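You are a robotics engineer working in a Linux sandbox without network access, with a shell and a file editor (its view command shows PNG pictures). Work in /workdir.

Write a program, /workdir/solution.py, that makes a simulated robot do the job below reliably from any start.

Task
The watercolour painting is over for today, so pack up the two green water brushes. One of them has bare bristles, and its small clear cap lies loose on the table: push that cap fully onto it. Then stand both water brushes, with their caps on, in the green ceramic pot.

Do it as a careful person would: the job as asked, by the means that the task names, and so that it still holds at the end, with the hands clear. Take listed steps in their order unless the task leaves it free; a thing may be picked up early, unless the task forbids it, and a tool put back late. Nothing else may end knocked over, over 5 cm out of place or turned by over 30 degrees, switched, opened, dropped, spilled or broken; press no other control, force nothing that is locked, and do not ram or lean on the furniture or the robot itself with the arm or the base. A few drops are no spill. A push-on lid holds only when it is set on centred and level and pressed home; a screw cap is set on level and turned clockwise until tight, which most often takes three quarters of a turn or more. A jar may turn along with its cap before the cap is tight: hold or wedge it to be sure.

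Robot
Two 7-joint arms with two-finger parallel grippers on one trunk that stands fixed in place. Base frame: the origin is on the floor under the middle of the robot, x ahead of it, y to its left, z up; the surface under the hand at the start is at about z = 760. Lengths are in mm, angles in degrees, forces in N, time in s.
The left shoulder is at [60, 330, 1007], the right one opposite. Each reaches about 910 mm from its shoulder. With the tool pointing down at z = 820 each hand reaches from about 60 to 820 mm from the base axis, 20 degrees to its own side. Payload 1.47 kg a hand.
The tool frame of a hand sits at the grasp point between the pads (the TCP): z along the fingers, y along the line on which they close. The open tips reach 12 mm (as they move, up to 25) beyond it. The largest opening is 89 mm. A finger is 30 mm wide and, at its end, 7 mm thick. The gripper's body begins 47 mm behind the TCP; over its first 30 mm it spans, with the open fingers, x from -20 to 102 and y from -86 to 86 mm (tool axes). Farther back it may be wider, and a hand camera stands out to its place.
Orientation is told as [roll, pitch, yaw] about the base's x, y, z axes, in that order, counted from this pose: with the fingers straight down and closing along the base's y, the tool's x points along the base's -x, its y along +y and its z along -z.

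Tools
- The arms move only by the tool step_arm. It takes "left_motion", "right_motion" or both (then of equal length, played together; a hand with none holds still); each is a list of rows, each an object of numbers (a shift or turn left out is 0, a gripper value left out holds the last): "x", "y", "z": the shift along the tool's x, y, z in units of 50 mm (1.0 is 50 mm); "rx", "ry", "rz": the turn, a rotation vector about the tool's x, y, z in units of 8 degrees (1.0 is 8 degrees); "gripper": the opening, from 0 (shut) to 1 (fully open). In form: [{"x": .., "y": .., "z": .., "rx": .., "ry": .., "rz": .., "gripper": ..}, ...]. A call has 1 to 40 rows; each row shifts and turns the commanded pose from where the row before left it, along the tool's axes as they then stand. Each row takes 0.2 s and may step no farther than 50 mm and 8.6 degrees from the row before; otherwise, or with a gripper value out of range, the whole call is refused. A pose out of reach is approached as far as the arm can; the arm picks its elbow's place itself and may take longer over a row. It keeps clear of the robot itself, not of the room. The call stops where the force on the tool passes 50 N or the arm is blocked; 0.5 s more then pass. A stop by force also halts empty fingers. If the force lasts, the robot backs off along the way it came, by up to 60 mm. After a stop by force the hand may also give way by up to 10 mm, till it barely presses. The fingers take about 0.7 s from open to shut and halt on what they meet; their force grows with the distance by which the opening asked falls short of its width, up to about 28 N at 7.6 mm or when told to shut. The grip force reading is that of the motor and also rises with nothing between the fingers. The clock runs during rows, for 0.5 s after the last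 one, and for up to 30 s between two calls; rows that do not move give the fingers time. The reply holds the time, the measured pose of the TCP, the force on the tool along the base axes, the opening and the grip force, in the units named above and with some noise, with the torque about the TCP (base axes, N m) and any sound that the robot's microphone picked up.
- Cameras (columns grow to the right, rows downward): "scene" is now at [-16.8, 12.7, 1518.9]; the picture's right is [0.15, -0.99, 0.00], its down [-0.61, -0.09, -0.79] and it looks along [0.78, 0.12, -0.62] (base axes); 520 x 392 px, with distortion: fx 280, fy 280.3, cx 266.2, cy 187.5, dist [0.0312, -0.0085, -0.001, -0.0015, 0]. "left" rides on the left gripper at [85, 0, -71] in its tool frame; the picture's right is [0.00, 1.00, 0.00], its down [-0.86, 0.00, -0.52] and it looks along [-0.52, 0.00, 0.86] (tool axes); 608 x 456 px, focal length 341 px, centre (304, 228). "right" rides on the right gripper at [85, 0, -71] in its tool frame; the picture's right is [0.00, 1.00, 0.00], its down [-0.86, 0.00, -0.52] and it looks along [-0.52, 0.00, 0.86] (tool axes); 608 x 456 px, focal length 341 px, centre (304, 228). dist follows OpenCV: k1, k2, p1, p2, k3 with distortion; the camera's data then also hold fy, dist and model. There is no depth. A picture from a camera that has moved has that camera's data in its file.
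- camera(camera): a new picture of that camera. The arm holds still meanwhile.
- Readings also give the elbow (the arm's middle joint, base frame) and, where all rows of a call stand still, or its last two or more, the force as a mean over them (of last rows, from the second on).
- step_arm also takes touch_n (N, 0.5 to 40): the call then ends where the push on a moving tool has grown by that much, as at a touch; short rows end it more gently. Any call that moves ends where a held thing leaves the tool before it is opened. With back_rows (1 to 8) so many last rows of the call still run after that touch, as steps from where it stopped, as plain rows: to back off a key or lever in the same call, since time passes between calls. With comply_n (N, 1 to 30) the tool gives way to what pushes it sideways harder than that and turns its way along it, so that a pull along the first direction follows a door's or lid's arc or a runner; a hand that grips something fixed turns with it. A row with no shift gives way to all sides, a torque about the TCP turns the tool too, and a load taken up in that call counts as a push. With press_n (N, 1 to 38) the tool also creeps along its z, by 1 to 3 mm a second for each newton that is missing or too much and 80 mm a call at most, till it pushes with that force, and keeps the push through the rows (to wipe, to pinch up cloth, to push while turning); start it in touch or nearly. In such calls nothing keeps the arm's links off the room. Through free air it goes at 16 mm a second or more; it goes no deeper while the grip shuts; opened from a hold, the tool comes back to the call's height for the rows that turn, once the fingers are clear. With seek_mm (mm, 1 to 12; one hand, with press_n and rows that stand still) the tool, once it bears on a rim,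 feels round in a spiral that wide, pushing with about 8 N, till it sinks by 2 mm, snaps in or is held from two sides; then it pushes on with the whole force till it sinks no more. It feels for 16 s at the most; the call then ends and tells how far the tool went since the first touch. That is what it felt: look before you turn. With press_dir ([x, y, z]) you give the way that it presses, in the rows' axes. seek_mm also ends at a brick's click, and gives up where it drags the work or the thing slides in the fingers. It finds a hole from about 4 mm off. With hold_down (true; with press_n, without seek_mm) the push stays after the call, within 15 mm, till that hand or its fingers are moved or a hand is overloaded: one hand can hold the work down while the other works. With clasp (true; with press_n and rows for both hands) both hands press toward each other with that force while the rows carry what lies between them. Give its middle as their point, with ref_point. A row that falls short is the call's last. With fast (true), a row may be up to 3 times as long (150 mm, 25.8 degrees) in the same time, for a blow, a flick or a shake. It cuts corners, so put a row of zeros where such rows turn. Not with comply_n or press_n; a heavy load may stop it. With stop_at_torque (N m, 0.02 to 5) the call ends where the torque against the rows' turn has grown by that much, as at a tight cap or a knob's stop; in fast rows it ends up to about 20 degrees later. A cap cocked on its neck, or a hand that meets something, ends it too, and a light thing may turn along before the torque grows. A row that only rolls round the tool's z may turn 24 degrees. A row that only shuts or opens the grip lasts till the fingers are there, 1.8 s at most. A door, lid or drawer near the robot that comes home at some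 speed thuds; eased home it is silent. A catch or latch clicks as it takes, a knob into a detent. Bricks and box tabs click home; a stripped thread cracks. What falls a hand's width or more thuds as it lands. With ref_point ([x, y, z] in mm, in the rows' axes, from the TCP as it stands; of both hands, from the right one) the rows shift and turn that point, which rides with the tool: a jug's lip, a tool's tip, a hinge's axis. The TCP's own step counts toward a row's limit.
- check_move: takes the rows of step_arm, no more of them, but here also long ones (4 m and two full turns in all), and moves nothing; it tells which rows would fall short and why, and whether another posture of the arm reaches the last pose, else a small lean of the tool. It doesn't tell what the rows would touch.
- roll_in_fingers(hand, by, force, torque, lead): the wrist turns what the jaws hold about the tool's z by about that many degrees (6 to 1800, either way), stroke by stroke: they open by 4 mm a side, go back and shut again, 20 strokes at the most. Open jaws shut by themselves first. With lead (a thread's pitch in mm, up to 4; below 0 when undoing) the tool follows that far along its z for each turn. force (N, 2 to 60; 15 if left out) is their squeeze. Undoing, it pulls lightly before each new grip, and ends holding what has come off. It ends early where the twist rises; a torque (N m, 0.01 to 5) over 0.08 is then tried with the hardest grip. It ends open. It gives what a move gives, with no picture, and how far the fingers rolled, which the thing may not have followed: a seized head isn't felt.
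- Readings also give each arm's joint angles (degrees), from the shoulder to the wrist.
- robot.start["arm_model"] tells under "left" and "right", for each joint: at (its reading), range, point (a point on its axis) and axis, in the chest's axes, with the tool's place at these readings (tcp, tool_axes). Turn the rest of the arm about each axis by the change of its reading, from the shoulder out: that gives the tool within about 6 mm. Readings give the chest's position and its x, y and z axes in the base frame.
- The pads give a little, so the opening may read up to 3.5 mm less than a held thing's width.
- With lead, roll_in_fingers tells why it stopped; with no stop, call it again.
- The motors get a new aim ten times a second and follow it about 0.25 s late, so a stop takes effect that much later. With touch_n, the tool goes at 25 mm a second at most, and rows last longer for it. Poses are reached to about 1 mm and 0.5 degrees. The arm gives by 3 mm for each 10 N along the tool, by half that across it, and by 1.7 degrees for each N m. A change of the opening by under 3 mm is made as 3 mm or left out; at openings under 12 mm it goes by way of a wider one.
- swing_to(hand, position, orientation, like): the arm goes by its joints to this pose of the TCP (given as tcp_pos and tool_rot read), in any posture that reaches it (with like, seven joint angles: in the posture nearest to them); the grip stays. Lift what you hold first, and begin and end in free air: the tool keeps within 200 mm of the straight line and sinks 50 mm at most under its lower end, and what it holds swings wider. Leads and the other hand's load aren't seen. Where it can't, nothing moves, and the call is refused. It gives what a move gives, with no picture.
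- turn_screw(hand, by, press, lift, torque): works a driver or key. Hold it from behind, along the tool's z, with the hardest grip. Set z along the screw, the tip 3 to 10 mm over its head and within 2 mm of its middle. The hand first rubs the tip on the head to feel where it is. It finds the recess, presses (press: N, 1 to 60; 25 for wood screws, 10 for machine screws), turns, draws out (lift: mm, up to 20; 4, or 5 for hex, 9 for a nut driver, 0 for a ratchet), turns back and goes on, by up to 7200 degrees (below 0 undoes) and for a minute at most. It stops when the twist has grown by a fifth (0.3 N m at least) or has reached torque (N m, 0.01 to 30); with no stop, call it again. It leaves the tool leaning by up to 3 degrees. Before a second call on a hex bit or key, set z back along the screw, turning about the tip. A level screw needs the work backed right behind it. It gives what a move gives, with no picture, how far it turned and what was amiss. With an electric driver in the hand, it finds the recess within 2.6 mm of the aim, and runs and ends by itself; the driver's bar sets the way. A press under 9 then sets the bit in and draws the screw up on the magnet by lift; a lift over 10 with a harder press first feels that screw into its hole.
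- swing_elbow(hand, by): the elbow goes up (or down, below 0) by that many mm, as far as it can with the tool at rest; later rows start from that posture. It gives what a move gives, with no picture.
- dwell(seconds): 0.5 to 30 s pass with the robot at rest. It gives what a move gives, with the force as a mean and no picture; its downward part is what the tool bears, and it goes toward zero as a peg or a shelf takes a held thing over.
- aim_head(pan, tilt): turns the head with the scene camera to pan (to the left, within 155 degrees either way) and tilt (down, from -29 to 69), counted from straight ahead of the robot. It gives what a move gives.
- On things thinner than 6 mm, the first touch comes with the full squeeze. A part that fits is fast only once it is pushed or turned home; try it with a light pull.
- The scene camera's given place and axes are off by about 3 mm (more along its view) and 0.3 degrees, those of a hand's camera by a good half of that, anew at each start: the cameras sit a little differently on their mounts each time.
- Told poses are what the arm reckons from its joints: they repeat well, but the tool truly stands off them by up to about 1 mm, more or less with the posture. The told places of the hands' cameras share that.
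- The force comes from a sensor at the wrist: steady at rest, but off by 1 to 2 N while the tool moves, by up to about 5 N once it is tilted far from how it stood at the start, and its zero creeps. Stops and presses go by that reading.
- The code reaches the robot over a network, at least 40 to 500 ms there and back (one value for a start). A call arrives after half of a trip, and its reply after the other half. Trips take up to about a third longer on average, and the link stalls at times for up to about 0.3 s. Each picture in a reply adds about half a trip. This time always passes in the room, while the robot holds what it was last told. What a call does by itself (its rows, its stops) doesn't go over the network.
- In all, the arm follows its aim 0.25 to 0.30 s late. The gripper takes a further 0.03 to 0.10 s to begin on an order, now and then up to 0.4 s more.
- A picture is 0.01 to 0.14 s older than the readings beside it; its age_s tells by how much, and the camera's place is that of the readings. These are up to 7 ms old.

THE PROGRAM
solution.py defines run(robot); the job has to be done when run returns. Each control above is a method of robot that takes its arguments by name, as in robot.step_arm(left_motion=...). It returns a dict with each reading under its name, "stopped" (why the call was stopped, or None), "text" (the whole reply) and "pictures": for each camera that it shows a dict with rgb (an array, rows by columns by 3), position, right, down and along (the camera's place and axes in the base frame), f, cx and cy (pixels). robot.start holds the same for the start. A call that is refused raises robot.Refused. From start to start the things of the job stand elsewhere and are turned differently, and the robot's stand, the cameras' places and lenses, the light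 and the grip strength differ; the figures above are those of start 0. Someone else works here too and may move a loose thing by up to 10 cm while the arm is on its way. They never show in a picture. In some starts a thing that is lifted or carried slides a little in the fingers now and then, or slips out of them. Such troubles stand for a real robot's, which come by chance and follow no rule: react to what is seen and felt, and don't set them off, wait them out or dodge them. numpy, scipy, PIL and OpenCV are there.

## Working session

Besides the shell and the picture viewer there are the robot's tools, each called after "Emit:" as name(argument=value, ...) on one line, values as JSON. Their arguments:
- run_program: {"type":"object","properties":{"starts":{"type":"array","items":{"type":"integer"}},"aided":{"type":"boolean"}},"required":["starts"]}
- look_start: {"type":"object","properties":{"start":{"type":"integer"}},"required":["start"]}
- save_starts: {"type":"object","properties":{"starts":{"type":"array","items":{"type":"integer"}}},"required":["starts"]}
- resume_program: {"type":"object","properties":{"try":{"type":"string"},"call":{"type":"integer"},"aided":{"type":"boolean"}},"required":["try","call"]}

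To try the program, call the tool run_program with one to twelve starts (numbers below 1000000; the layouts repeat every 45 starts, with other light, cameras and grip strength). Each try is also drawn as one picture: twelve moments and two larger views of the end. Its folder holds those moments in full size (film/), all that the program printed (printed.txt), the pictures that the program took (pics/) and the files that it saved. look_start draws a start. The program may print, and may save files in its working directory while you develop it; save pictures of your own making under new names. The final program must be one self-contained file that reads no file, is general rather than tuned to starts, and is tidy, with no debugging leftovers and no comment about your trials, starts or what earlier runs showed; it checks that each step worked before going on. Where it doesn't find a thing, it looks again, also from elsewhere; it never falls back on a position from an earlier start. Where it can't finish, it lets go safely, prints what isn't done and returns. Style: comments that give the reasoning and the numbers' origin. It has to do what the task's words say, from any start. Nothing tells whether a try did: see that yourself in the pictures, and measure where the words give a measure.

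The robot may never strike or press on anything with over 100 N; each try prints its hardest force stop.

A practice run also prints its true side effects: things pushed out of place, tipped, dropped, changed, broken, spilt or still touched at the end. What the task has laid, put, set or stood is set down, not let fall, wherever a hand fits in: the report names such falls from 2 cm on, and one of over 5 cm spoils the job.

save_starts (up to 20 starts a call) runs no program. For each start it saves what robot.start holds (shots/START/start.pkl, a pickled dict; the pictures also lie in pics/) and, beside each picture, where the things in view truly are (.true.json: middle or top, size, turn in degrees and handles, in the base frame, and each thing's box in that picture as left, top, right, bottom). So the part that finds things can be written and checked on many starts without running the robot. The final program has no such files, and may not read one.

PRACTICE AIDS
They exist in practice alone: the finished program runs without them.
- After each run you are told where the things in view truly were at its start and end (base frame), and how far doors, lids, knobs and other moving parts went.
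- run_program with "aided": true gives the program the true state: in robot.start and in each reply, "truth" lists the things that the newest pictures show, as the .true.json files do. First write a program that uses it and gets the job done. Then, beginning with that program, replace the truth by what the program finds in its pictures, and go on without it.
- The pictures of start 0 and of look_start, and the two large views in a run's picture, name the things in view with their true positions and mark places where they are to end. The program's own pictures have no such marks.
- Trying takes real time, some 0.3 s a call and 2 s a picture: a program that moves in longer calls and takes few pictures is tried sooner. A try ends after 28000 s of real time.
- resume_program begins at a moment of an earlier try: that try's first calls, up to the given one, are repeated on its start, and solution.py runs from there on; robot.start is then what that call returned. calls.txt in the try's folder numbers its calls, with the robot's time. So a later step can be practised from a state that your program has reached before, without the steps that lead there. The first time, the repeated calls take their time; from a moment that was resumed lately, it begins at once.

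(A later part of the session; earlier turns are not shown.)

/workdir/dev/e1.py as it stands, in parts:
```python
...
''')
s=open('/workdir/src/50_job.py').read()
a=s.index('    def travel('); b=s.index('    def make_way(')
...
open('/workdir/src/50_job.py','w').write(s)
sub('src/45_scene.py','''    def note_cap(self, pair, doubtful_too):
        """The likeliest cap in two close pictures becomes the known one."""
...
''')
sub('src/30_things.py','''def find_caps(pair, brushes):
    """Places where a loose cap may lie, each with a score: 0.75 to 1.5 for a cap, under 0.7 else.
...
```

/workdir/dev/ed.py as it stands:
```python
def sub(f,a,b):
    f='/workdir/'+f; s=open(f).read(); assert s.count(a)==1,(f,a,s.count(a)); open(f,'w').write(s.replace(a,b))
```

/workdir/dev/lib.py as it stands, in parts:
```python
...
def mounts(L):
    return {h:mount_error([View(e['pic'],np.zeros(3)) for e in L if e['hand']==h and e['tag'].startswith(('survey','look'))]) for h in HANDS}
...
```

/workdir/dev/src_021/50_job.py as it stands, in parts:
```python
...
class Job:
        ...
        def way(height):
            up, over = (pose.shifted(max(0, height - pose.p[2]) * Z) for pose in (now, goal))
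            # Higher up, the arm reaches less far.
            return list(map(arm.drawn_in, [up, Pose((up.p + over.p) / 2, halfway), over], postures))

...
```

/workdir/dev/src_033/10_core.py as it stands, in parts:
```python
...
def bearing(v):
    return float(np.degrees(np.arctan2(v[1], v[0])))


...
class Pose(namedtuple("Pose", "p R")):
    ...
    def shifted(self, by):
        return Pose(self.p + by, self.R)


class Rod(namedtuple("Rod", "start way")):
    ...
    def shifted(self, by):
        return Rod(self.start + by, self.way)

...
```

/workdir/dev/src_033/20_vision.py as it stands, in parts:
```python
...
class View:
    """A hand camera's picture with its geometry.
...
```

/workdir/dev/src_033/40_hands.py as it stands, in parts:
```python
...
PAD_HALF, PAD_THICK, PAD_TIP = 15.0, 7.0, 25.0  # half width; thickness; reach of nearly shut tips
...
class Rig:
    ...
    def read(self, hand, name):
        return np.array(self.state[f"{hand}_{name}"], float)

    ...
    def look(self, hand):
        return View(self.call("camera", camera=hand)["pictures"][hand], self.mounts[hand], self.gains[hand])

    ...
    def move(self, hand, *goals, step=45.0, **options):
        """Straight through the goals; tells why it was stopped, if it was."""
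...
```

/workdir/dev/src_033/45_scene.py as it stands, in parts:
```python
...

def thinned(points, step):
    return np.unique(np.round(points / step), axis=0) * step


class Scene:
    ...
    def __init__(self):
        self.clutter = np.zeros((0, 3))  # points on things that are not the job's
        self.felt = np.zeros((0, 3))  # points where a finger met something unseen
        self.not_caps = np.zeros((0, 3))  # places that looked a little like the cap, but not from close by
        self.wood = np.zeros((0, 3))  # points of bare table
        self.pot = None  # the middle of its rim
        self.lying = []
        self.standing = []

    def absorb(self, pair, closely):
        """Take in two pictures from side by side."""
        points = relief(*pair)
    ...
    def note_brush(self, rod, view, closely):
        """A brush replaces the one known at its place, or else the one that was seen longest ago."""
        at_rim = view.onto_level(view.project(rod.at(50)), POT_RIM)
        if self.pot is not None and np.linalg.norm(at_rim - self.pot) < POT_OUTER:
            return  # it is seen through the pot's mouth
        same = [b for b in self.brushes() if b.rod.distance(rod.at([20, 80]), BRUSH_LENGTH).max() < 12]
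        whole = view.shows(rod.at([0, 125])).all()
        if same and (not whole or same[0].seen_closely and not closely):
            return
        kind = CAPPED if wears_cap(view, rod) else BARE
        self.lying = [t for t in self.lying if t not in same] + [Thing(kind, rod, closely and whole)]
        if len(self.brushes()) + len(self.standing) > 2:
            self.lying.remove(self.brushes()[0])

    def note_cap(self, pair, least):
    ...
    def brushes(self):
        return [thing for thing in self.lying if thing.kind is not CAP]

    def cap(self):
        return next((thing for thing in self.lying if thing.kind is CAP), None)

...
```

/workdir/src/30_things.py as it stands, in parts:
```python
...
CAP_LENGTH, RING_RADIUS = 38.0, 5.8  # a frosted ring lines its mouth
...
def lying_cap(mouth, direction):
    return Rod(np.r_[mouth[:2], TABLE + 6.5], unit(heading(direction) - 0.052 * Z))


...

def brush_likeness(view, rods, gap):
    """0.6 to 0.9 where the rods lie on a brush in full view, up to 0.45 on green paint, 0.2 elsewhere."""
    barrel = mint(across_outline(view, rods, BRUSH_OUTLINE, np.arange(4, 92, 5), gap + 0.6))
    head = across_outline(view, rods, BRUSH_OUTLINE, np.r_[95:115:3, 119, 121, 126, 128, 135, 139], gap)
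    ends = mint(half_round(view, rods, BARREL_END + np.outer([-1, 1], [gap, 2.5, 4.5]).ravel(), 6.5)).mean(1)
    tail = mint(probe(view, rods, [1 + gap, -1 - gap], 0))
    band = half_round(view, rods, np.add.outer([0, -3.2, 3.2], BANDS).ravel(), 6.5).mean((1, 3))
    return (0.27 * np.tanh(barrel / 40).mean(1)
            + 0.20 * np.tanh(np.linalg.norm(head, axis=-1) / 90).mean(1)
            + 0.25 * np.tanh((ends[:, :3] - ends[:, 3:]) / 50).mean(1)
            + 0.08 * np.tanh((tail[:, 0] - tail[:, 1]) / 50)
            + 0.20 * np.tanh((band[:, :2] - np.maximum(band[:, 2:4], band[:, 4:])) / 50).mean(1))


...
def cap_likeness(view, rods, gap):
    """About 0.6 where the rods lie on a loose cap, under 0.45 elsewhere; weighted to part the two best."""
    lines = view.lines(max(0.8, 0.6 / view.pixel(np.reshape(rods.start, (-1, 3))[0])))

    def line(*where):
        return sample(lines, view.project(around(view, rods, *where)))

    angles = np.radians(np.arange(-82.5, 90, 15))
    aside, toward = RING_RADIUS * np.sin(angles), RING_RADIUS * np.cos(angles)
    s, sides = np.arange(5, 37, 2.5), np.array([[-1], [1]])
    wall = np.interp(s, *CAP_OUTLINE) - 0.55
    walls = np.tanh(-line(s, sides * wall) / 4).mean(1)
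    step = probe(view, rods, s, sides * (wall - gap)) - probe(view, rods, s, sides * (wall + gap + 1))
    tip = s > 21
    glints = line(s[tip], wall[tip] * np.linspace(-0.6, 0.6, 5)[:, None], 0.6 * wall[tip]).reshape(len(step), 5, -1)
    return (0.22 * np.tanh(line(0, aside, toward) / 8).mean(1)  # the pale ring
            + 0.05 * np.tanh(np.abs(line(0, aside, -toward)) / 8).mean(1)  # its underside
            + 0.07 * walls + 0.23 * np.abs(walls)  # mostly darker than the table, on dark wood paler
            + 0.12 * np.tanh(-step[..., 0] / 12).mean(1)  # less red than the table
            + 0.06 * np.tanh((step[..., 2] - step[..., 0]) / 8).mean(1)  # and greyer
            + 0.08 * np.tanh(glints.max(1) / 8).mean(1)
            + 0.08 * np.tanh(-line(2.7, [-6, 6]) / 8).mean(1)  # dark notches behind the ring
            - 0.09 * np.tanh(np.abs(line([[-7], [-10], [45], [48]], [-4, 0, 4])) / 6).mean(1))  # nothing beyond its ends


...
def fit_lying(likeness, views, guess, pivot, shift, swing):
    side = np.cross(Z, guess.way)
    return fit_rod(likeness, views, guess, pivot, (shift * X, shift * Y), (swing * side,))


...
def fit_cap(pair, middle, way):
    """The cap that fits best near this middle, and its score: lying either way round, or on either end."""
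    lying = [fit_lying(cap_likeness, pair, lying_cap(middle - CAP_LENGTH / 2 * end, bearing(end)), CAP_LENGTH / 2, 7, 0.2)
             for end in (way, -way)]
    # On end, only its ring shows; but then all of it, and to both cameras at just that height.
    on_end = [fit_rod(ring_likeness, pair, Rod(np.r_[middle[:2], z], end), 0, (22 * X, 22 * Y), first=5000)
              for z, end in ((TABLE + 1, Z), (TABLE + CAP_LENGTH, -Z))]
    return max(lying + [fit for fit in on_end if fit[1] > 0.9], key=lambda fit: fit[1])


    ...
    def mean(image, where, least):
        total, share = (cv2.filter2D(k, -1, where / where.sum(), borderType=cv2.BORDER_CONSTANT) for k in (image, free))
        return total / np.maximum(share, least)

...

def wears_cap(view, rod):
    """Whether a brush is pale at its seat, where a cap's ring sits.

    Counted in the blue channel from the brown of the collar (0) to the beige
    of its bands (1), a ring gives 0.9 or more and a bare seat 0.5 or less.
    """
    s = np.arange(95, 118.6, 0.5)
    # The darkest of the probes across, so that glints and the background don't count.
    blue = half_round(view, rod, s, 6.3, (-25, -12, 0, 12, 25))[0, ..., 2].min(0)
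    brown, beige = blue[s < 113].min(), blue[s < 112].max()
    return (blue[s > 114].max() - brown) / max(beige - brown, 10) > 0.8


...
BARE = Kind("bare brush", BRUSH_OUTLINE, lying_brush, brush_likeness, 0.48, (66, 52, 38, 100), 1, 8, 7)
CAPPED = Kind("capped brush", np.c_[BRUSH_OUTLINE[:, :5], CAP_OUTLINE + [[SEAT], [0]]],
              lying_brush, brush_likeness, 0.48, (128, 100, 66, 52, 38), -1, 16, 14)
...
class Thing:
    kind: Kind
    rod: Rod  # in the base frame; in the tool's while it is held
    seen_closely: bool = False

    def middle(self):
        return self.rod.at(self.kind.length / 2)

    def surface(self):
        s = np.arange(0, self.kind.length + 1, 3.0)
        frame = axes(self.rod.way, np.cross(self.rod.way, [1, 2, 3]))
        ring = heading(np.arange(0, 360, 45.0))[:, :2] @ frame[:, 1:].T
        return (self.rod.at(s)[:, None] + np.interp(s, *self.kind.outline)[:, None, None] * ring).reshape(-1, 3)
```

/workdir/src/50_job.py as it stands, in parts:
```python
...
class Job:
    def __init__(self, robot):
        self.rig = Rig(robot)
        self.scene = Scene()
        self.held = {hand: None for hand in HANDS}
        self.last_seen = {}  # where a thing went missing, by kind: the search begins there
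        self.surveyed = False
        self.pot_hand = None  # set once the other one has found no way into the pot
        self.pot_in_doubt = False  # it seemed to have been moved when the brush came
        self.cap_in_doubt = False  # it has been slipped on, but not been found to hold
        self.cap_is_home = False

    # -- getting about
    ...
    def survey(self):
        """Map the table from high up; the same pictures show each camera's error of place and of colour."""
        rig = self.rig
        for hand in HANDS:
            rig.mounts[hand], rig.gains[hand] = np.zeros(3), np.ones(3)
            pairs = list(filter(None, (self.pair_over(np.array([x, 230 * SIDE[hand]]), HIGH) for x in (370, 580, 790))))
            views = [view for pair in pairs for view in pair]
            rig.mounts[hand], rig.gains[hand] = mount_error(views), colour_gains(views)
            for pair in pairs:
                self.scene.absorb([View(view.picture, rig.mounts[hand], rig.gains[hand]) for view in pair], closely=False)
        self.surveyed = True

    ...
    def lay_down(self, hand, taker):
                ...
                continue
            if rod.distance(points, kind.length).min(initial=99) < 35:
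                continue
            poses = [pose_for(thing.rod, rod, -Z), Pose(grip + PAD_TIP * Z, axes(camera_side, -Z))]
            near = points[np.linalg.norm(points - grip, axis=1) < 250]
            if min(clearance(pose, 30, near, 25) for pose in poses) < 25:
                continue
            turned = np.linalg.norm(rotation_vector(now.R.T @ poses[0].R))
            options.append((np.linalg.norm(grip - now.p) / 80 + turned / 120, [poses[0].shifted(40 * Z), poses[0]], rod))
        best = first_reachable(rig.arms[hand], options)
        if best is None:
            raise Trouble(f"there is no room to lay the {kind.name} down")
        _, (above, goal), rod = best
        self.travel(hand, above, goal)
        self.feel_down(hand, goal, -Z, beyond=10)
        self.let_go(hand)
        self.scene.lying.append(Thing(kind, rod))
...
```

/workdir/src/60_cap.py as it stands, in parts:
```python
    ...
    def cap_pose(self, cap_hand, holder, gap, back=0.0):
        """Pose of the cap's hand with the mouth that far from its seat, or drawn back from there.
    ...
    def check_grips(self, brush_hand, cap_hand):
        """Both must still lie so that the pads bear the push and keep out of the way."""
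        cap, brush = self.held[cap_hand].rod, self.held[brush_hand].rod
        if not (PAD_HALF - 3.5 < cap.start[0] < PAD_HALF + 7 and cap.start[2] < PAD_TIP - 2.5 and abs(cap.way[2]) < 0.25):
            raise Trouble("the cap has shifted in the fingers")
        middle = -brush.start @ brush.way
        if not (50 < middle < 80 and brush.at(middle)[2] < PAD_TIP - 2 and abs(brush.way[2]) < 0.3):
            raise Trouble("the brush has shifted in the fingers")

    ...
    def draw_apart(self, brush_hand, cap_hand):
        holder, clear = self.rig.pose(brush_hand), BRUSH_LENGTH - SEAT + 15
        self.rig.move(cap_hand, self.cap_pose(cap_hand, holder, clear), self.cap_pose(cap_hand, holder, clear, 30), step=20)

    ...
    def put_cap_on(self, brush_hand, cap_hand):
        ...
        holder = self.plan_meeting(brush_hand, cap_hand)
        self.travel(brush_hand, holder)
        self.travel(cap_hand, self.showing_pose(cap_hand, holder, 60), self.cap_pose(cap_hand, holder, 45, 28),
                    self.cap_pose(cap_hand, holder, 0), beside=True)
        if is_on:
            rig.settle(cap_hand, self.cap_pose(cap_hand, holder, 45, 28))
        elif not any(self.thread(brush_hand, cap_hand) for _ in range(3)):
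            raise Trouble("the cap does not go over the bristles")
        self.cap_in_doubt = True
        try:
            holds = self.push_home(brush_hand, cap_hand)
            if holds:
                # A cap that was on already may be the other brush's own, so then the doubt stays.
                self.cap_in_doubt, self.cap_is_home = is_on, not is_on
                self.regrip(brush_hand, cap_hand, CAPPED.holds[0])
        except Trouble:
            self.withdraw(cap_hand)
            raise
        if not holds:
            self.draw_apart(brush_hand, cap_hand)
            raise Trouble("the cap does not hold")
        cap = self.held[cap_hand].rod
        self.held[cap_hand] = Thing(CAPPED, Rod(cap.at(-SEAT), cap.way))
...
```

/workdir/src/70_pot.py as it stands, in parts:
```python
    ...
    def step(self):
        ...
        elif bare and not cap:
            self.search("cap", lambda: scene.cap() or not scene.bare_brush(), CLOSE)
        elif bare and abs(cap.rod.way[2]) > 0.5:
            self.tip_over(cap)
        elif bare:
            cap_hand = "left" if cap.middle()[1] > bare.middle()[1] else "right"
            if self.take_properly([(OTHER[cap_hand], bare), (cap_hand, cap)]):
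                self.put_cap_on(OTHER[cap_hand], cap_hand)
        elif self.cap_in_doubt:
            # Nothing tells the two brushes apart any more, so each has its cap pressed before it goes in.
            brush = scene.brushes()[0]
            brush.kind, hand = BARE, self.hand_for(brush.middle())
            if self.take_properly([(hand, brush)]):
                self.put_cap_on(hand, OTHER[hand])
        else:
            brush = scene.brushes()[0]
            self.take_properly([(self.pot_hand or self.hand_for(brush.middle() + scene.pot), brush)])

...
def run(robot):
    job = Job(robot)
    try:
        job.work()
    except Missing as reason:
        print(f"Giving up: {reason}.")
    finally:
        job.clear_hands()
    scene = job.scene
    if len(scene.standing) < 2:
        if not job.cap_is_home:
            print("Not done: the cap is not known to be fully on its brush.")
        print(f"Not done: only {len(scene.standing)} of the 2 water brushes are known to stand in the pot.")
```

```bash
cd /workdir; python3 - <<'E'
import sys; sys.path.insert(0,'dev')
from ed import sub
sub('src/30_things.py','''def wears_cap(view, rod):
    """Whether a brush is pale at its seat, where a cap's ring sits.

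    Counted in the blue channel from the brown of the collar (0) to the beige
    of its bands (1), a ring gives 0.9 or more and a bare seat 0.5 or less.
    """''','''RINGED = 0.95  # in close pictures a capped brush gives 1.25 or more, a bare one 0.7 or less


def seat_paleness(view, rod):
    """How pale a brush is where a cap's ring would sit: 0 like the brown of its collar, 1 like its beige bands."""''')
sub('src/30_things.py','''max(beige - brown, 10) > 0.8''','''max(beige - brown, 10)''')
sub('src/30_things.py','''    seen_closely: bool = False
''','''    seen_closely: bool = False
    paleness: float = RINGED  # of a brush's seat
''')
sub('src/45_scene.py','''        self.standing = []

''','''        self.standing = []
        self.cap_state = LOOSE

''')
sub('src/45_scene.py','''def thinned(points, step):''','''LOOSE, SLIPPED_ON, HOME = range(3)  # how far the capping is known to have got


def thinned(points, step):''')
sub('src/45_scene.py','''        kind = CAPPED if wears_cap(view, rod) else BARE
        self.lying = [t for t in self.lying if t not in same] + [Thing(kind, rod, closely and whole)]
        if len(self.brushes()) + len(self.standing) > 2:
            self.lying.remove(self.brushes()[0])
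''','''        paleness = seat_paleness(view, rod)
        brush = Thing(CAPPED if paleness > RINGED else BARE, rod, closely and whole, paleness)
        self.lying = [t for t in self.lying if t not in same] + [brush]
        if len(self.brushes()) + len(self.standing) > 2:
            self.lying.remove(self.brushes()[0])
        if self.cap_state == LOOSE and len(self.brushes()) == 2:  # then just one of them is bare
            darker, paler = sorted(self.brushes(), key=lambda b: b.paleness)
            darker.kind, paler.kind = BARE, CAPPED
''')
sub('src/50_job.py','''        self.cap_in_doubt = False  # it has been slipped on, but not been found to hold
        self.cap_is_home = False
''','')
sub('src/60_cap.py','''        self.cap_in_doubt = True
''','''        self.scene.cap_state = SLIPPED_ON
''')
sub('src/60_cap.py','''                self.cap_in_doubt, self.cap_is_home = is_on, not is_on
''','''                self.scene.cap_state = SLIPPED_ON if is_on else HOME
''')
sub('src/70_pot.py','''        elif self.cap_in_doubt:
''','''        elif scene.cap_state != HOME:
''')
sub('src/70_pot.py','''        if not job.cap_is_home:''','''        if scene.cap_state != HOME:''')
E
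sed -n 105,206p src/70_pot.py
```

```text
        scene.pot = pot
        # A brush is brought here by its cap, so it wears that.
        scene.standing = [Thing(CAPPED, rod) for rod in find_standing(pair, pot)]

    # -- the whole job

    def step(self):
        """Do whatever comes next, going by what is known now."""
        scene = self.scene
        holder = next((hand for hand in HANDS if self.held[hand]), None)
        unsure = next((thing for thing in scene.lying if not thing.seen_closely), None)
        bare, cap = scene.bare_brush(), scene.cap()

        def both_known():
            return len(scene.brushes()) + len(scene.standing) >= 2

        if not self.surveyed:
            self.survey()
        elif scene.pot is None:
            self.search("pot", lambda: scene.pot is not None, HIGH)
            self.look_into_pot(380)
        elif holder:
            self.stand(holder)
        elif not both_known():
            self.look_into_pot(340)  # a brush that slipped may have landed in it
            if scene.pot is not None and not both_known():
                self.search("brush", both_known, 380)
        elif unsure:
            self.inspect(unsure.middle())
            if unsure in scene.lying:
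                self.lose(unsure, unsure.middle())
        elif bare and not cap:
            self.search("cap", lambda: scene.cap() or not scene.bare_brush(), CLOSE)
        elif bare and abs(cap.rod.way[2]) > 0.5:
            self.tip_over(cap)
        elif bare:
            cap_hand = "left" if cap.middle()[1] > bare.middle()[1] else "right"
            if self.take_properly([(OTHER[cap_hand], bare), (cap_hand, cap)]):
                self.put_cap_on(OTHER[cap_hand], cap_hand)
        elif scene.cap_state != HOME:
            # Nothing tells the two brushes apart any more, so each has its cap pressed before it goes in.
            brush = scene.brushes()[0]
            brush.kind, hand = BARE, self.hand_for(brush.middle())
            if self.take_properly([(hand, brush)]):
                self.put_cap_on(hand, OTHER[hand])
        else:
            brush = scene.brushes()[0]
            self.take_properly([(self.pot_hand or self.hand_for(brush.middle() + scene.pot), brush)])

    def empty_hands(self):
        """Note what has slipped out, and lay down the rest, so that the next step starts afresh."""
        for hand in HANDS:
            thing = self.held[hand]
            if thing and self.rig.grip(hand, 0) < 5:
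                self.held[hand] = None
                self.lose(thing, thing.rod.in_base(self.rig.pose(hand)).at(thing.kind.length / 2))
        for hand in HANDS:
            if self.held[hand]:
                self.lay_down(hand, hand)

    def work(self):
        troubled = False
        for _ in range(60):  # the job takes about ten steps if all goes well
            try:
                if troubled:
                    self.empty_hands()
                troubled = False
                self.step()
            except Trouble as trouble:
                print(f"Trying again: {trouble}.")
                troubled = True
            if not troubled and self.scene.pot is not None and len(self.scene.standing) == 2:
                return
        raise Missing("too many steps went wrong")

    def clear_hands(self):
        """Whatever has happened, end with the hands empty and out of the way."""
        with contextlib.suppress(Trouble):
            self.empty_hands()
        for hand in HANDS:
            with contextlib.suppress(Trouble):
                if self.held[hand]:  # no better place was found: set it down right here
                    now = self.rig.pose(hand)
                    self.feel_down(hand, now.shifted((TABLE - now.p[2]) * Z), -Z)
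                    self.withdraw(hand)
                self.park(hand)


def run(robot):
    job = Job(robot)
    try:
        job.work()
    except Missing as reason:
        print(f"Giving up: {reason}.")
    finally:
        job.clear_hands()
    scene = job.scene
    if len(scene.standing) < 2:
        if scene.cap_state != HOME:
            print("Not done: the cap is not known to be fully on its brush.")
        print(f"Not done: only {len(scene.standing)} of the 2 water brushes are known to stand in the pot.")
```

```bash
cd /workdir; head -5 src/10_core.py; ls src; awk 'length>120{print FILENAME":"FNR": "length}' src/*.py; cat src/*.py > /tmp/all.py; python3 - <<'E'
import ast,re,collections
s=open('/tmp/all.py').read(); t=ast.parse(s)
names=collections.Counter(re.findall(r'[A-Za-z_]\w*',s))
for n in ast.walk(t):
    if isinstance(n,(ast.FunctionDef,ast.ClassDef)) and names[n.name]<2: print('unused def',n.name)
    if isinstance(n,ast.Name) and isinstance(n.ctx,ast.Store) and names[n.id]<2: print('unused name',n.id)
for f in ast.walk(t):
    if isinstance(f,ast.FunctionDef):
        loads={n.id for n in ast.walk(f) if isinstance(n,ast.Name) and isinstance(n.ctx,ast.Load)}
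        for n in ast.walk(f):
            if isinstance(n,ast.Name) and isinstance(n.ctx,ast.Store) and n.id not in loads and n.id!='_': print(f.name,'stores',n.id)
        for a in f.args.args:
            if a.arg not in loads and a.arg!='self': print(f.name,'arg',a.arg)
E
```

```text
import contextlib
import copy
import functools
import itertools
from collections import namedtuple
10_core.py
20_vision.py
30_things.py
40_hands.py
45_scene.py
50_job.py
60_cap.py
70_pot.py
src/30_things.py:120: 121
src/30_things.py:186: 122
src/50_job.py:193: 122
src/50_job.py:354: 121
src/60_cap.py:58: 122
src/60_cap.py:111: 124
ring_likeness arg gap
mouth_likeness arg gap
```

```bash
cd /workdir; python3 - <<'E'
import sys; sys.path.insert(0,'dev')
from ed import sub
sub('src/10_core.py','''import contextlib
import copy''','''"""Push the loose cap onto the bare water brush, then stand both brushes in the green pot.

The hand cameras map the table in pairs of pictures and find the things by fitting their known shapes.
One hand takes the bare brush and the other the cap; they line them up by sight, push them together by
feel and try the fit with a light pull. Then each brush is taken by its cap and set down in the pot.
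Every step is checked. If one fails, the hands lay down what they hold and the job goes on from a fresh look.

Lengths are in mm, angles in degrees and forces in N; places are in the base frame unless said otherwise.
"""
import contextlib
import copy''')
sub('src/30_things.py','''np.tanh(np.abs(line([[-7], [-10], [45], [48]], [-4, 0, 4])) / 6).mean(1))  # nothing beyond its ends''','''np.tanh(np.abs(line([[-7], [-10], [45], [48]], [-4, 0, 4])) / 6).mean(1))  # nothing past its ends''')
sub('src/30_things.py','''    lying = [fit_lying(cap_likeness, pair, lying_cap(middle - CAP_LENGTH / 2 * end, bearing(end)), CAP_LENGTH / 2, 7, 0.2)
             for end in (way, -way)]''','''    half = CAP_LENGTH / 2
    lying = [fit_lying(cap_likeness, pair, lying_cap(middle - half * end, bearing(end)), half, 7, 0.2)
             for end in (way, -way)]''')
sub('src/50_job.py','''                self.scene.absorb([View(view.picture, rig.mounts[hand], rig.gains[hand]) for view in pair], closely=False)''','''                corrected = [View(view.picture, rig.mounts[hand], rig.gains[hand]) for view in pair]
                self.scene.absorb(corrected, closely=False)''')
sub('src/50_job.py','''            options.append((np.linalg.norm(grip - now.p) / 80 + turned / 120, [poses[0].shifted(40 * Z), poses[0]], rod))''','''            cost = np.linalg.norm(grip - now.p) / 80 + turned / 120
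            options.append((cost, [poses[0].shifted(40 * Z), poses[0]], rod))''')
sub('src/60_cap.py','''        if not (PAD_HALF - 3.5 < cap.start[0] < PAD_HALF + 7 and cap.start[2] < PAD_TIP - 2.5 and abs(cap.way[2]) < 0.25):''','''        if not (-3.5 < cap.start[0] - PAD_HALF < 7 and cap.start[2] < PAD_TIP - 2.5 and abs(cap.way[2]) < 0.25):''')
sub('src/60_cap.py','''        self.rig.move(cap_hand, self.cap_pose(cap_hand, holder, clear), self.cap_pose(cap_hand, holder, clear, 30), step=20)''','''        self.rig.move(cap_hand, *(self.cap_pose(cap_hand, holder, clear, back) for back in (0, 30)), step=20)''')
sub('src/30_things.py','''def brush_likeness(view, rods, gap):''','''# A likeness scores many rods at once; its gap tells how far from an edge the colours are probed.

def brush_likeness(view, rods, gap):''')
E
awk 'length>120{print FILENAME":"FNR": "length}' src/*.py; ./build.sh
```

```text
built
```

Emit:
run_program(starts=[203,305,310,313], aided=true)

```text
start 203: the program ran to its end; ended at 551 s after 304 calls; force stops 0; side effects: none; picture: runs/034_start203/film.png
truly, at the start (base frame, mm): painting water brush middle [652.0, -232.0, 768.0], turned -179.0 degrees; brush pot top [409.0, 98.0, 767.0], turned 144.0 degrees; spare water brush middle [705.0, 147.0, 768.0], turned -79.0 degrees; brush pot middle [409.0, 98.0, 810.0], turned 144.0 degrees; black gesso jar lid middle [669.0, 220.0, 814.0], turned 5.0 degrees; black gesso jar middle [669.0, 220.0, 789.0], turned 5.0 degrees; spare water brush cap middle [646.0, 135.0, 771.0], turned -79.0 degrees; heat tool switch middle [719.0, 325.0, 804.0], slid to 0.0 (shut 0.0, open 8.0); stamped watercolour card middle [667.0, -59.0, 760.0], its own corners [[584.0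, 37.0, 760.0], [593.0, -181.0, 760.0], [722.0, -175.0, 760.0], [794.0, 46.0, 760.0]], 100% lying open; upper clip handle middle [712.0, 185.0, 770.0], turned to -0.0 degrees (shut 0.0, open 24.0); wide letter clip middle [715.0, 181.0, 764.0], turned -142.0 degrees
truly, at the end (base frame, mm): painting water brush middle [384.0, 92.0, 839.0], turned -87.0 degrees; spare water brush middle [408.0, 86.0, 830.0], turned -42.0 degrees; white art board middle [660.0, -550.0, 761.0], turned -3.0 degrees; flat gesso brush middle [659.0, 484.0, 765.0], turned -2.0 degrees; heat tool cord middle [695.0, 490.0, 767.0]; black ink pad lid middle [660.0, -770.0, 774.0], turned -94.0 degrees; black ink pad middle [660.0, -770.0, 767.0], turned -94.0 degrees; quarter sheet of kitchen paper middle [725.0, -395.0, 760.0], its own corners [[663.0, -348.0, 760.0], [678.0, -457.0, 760.0], [787.0, -442.0, 760.0], [772.0, -333.0, 760.0]], 100% lying open; heat tool middle [722.0, 361.0, 782.0], turned 86.0 degrees; black gesso jar lid middle [669.0, 220.0, 814.0], turned 5.0 degrees; sprig rubber stamp middle [830.0, -520.0, 771.0], turned -86.0 degrees
truly, parts that move: heat tool switch slides from 0 (shut) to 8 (open) mm: 0 at the start, 0 to 0 on the way, 0 at the end; upper clip handle turns from 0 (shut) to 24 (open) degrees: -0 at the start, -0 to -0 on the way, -0 at the end; journal cover turns from 0 (shut) to 189 (open) degrees: -0 at the start, -0 to -0 on the way, -0 at the end
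Trying again: the cap has shifted in the fingers.

start 305: the program ran to its end; ended at 343 s after 228 calls; force stops 0; side effects: none; picture: runs/034_start305/film.png
truly, at the start (base frame, mm): painting water brush middle [652.0, -182.0, 768.0], turned -179.0 degrees; brush pot top [392.0, 326.0, 767.0], turned -21.0 degrees; spare water brush middle [705.0, 197.0, 768.0], turned -79.0 degrees; brush pot middle [392.0, 326.0, 810.0], turned -21.0 degrees; black ink pad lid middle [660.0, -720.0, 774.0], turned -94.0 degrees; white art board middle [660.0, -500.0, 761.0], turned -3.0 degrees; black ink pad middle [660.0, -720.0, 767.0], turned -94.0 degrees; black gesso jar lid middle [669.0, 270.0, 814.0], turned 5.0 degrees; black gesso jar middle [669.0, 270.0, 789.0], turned 5.0 degrees; heat tool switch middle [719.0, 375.0, 804.0], slid to 0.0 (shut 0.0, open 8.0); spare water brush cap middle [646.0, 185.0, 771.0], turned -79.0 degrees; heat tool middle [721.0, 411.0, 782.0], turned 86.0 degrees; upper clip handle middle [712.0, 235.0, 770.0], turned to -0.0 degrees (shut 0.0, open 24.0); flat gesso brush middle [659.0, 534.0, 765.0], turned -2.0 degrees; heat tool cord middle [695.0, 540.0, 767.0]; peony rubber stamp middle [840.0, -575.0, 771.0], turned -95.0 degrees
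truly, at the end (base frame, mm): painting water brush middle [387.0, 301.0, 840.0], turned -77.0 degrees; brush pot top [392.0, 326.0, 767.0], turned -21.0 degrees; spare water brush middle [401.0, 314.0, 832.0], turned 31.0 degrees; painting water brush cap middle [384.0, 286.0, 898.0], turned 19.0 degrees; spare water brush cap middle [396.0, 282.0, 882.0], turned 31.0 degrees; flat gesso brush middle [659.0, 534.0, 765.0], turned -2.0 degrees; brush pot middle [392.0, 326.0, 810.0], turned -21.0 degrees; white art board middle [660.0, -500.0, 761.0], turned -3.0 degrees; heat tool cord middle [695.0, 540.0, 767.0]; black ink pad lid middle [660.0, -720.0, 774.0], turned -94.0 degrees; black ink pad middle [660.0, -720.0, 767.0], turned -94.0 degrees; heat tool middle [721.0, 411.0, 782.0], turned 86.0 degrees; black gesso jar lid middle [669.0, 270.0, 814.0], turned 5.0 degrees; black gesso jar middle [669.0, 270.0, 789.0], turned 5.0 degrees; quarter sheet of kitchen paper middle [725.0, -345.0, 760.0], its own corners [[663.0, -298.0, 760.0], [678.0, -407.0, 760.0], [787.0, -392.0, 760.0], [772.0, -283.0, 760.0]], 100% lying open; peony rubber stamp middle [840.0, -575.0, 771.0], turned -95.0 degrees
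truly, parts that move: heat tool switch slides from 0 (shut) to 8 (open) mm: 0 at the start, 0 to 0 on the way, 0 at the end; upper clip handle turns from 0 (shut) to 24 (open) degrees: -0 at the start, -0 to -0 on the way, -0 at the end; journal cover turns from 0 (shut) to 189 (open) degrees: -0 at the start, -0 to -0 on the way, -0 at the end

start 310: the program crashed; ended at 804 s after 617 calls; force stops 0; side effects: none; picture: runs/034_start310/film.png
truly, at the start (base frame, mm): painting water brush middle [652.0, -182.0, 768.0], turned -179.0 degrees; spare water brush middle [705.0, 197.0, 768.0], turned -79.0 degrees; brush pot middle [435.0, 373.0, 810.0], turned -74.0 degrees; stamped watercolour card middle [667.0, -9.0, 760.0], its own corners [[584.0, 87.0, 760.0], [593.0, -131.0, 760.0], [722.0, -125.0, 760.0], [794.0, 96.0, 760.0]], 100% lying open; black gesso jar lid middle [669.0, 270.0, 814.0], turned 5.0 degrees; spare water brush cap middle [646.0, 185.0, 771.0], turned -79.0 degrees; black gesso jar middle [669.0, 270.0, 789.0], turned 5.0 degrees; upper clip handle middle [712.0, 235.0, 770.0], turned to -0.0 degrees (shut 0.0, open 24.0); heat tool switch middle [719.0, 375.0, 804.0], slid to 0.0 (shut 0.0, open 8.0)
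truly, at the end (base frame, mm): painting water brush middle [516.0, 35.0, 768.0], turned 134.0 degrees; spare water brush middle [705.0, 197.0, 768.0], turned -79.0 degrees; brush pot middle [435.0, 373.0, 810.0], turned -74.0 degrees; flat gesso brush middle [659.0, 534.0, 765.0], turned -2.0 degrees; white art board middle [660.0, -501.0, 761.0], turned -3.0 degrees; heat tool cord middle [695.0, 540.0, 767.0]; heat tool middle [722.0, 411.0, 782.0], turned 86.0 degrees; black gesso jar lid middle [669.0, 270.0, 814.0], turned 5.0 degrees; quarter sheet of kitchen paper middle [725.0, -345.0, 760.0], its own corners [[663.0, -298.0, 760.0], [678.0, -407.0, 760.0], [787.0, -392.0, 760.0], [772.0, -283.0, 760.0]], 100% lying open; black gesso jar middle [669.0, 270.0, 789.0], turned 5.0 degrees; sprig rubber stamp middle [830.0, -470.0, 771.0], turned -86.0 degrees; peony rubber stamp middle [840.0, -575.0, 771.0], turned -95.0 degrees
truly, parts that move: upper clip handle turns from 0 (shut) to 24 (open) degrees: -0 at the start, -0 to -0 on the way, -0 at the end; heat tool switch slides from 0 (shut) to 8 (open) mm: 0 at the start, 0 to 0 on the way, 0 at the end; journal cover turns from 0 (shut) to 189 (open) degrees: -0 at the start, -0 to -0 on the way, -0 at the end
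Trying again: the brush can't be made out before the cap.
Trying again: the right arm was stopped: stopped in row 7 (right hand): the held thing left the tool; the commanded pose is now the measured one.
Trying again: the left arm was stopped: stopped in row 5 (left hand): the held thing left the tool; the commanded pose is now the measured one.
Trying again: the cap is not at [ 620. -417.].
Trying again: the cap is not at [ 621. -418.].
dev stop

start 313: the program ran to its end; ended at 398 s after 235 calls; force stops 0; side effects: none; picture: runs/034_start313/film.png
truly, at the start (base frame, mm): painting water brush middle [652.0, -132.0, 768.0], turned -179.0 degrees; spare water brush middle [705.0, 247.0, 768.0], turned -79.0 degrees; black gesso jar lid middle [669.0, 320.0, 814.0], turned 5.0 degrees; black gesso jar middle [669.0, 320.0, 789.0], turned 5.0 degrees; heat tool switch middle [719.0, 425.0, 804.0], slid to 0.0 (shut 0.0, open 8.0); spare water brush cap middle [646.0, 235.0, 771.0], turned -79.0 degrees; brush pot middle [393.0, 169.0, 810.0], turned -56.0 degrees; heat tool middle [722.0, 461.0, 782.0], turned 86.0 degrees; upper clip handle middle [712.0, 285.0, 770.0], turned to -0.0 degrees (shut 0.0, open 24.0); stamped watercolour card middle [667.0, 41.0, 760.0], its own corners [[584.0, 137.0, 760.0], [593.0, -81.0, 760.0], [722.0, -75.0, 760.0], [794.0, 146.0, 760.0]], 100% lying open; wide letter clip middle [715.0, 281.0, 764.0], turned -142.0 degrees; flat gesso brush middle [659.0, 584.0, 765.0], turned -2.0 degrees; heat tool cord middle [695.0, 590.0, 767.0]; painting water brush cap middle [750.0, 230.0, 765.0], turned -112.0 degrees; matte medium cap middle [844.0, 268.0, 863.0], turned -38.0 degrees; black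 disc magnet middle [829.0, -137.0, 770.0], turned -98.0 degrees
truly, at the end (base frame, mm): painting water brush middle [380.0, 163.0, 831.0], turned -21.0 degrees; spare water brush middle [399.0, 156.0, 831.0], turned -19.0 degrees; flat gesso brush middle [659.0, 584.0, 765.0], turned -2.0 degrees; black ink pad lid middle [660.0, -670.0, 774.0], turned -94.0 degrees; black ink pad middle [660.0, -670.0, 767.0], turned -94.0 degrees; white art board middle [660.0, -450.0, 761.0], turned -3.0 degrees; heat tool cord middle [695.0, 590.0, 767.0]; heat tool middle [722.0, 461.0, 782.0], turned 86.0 degrees; black gesso jar lid middle [669.0, 320.0, 814.0], turned 5.0 degrees; black gesso jar middle [669.0, 320.0, 789.0], turned 5.0 degrees; brush pot middle [393.0, 169.0, 810.0], turned -56.0 degrees; upper clip handle middle [712.0, 285.0, 770.0], turned to -0.0 degrees (shut 0.0, open 24.0); quarter sheet of kitchen paper middle [725.0, -295.0, 760.0], its own corners [[663.0, -248.0, 760.0], [678.0, -357.0, 760.0], [787.0, -342.0, 760.0], [772.0, -233.0, 760.0]], 100% lying open; peony rubber stamp middle [840.0, -525.0, 771.0], turned -95.0 degrees; tulip rubber stamp middle [835.0, -635.0, 771.0], turned -87.0 degrees; painting water brush cap middle [368.0, 133.0, 882.0], turned 77.0 degrees
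truly, parts that move: heat tool switch slides from 0 (shut) to 8 (open) mm: 0 at the start, 0 to 0 on the way, 0 at the end; upper clip handle turns from 0 (shut) to 24 (open) degrees: -0 at the start, -0 to -0 on the way, -0 at the end; journal cover turns from 0 (shut) to 189 (open) degrees: -0 at the start, -0 to -0 on the way, -0 at the end
```

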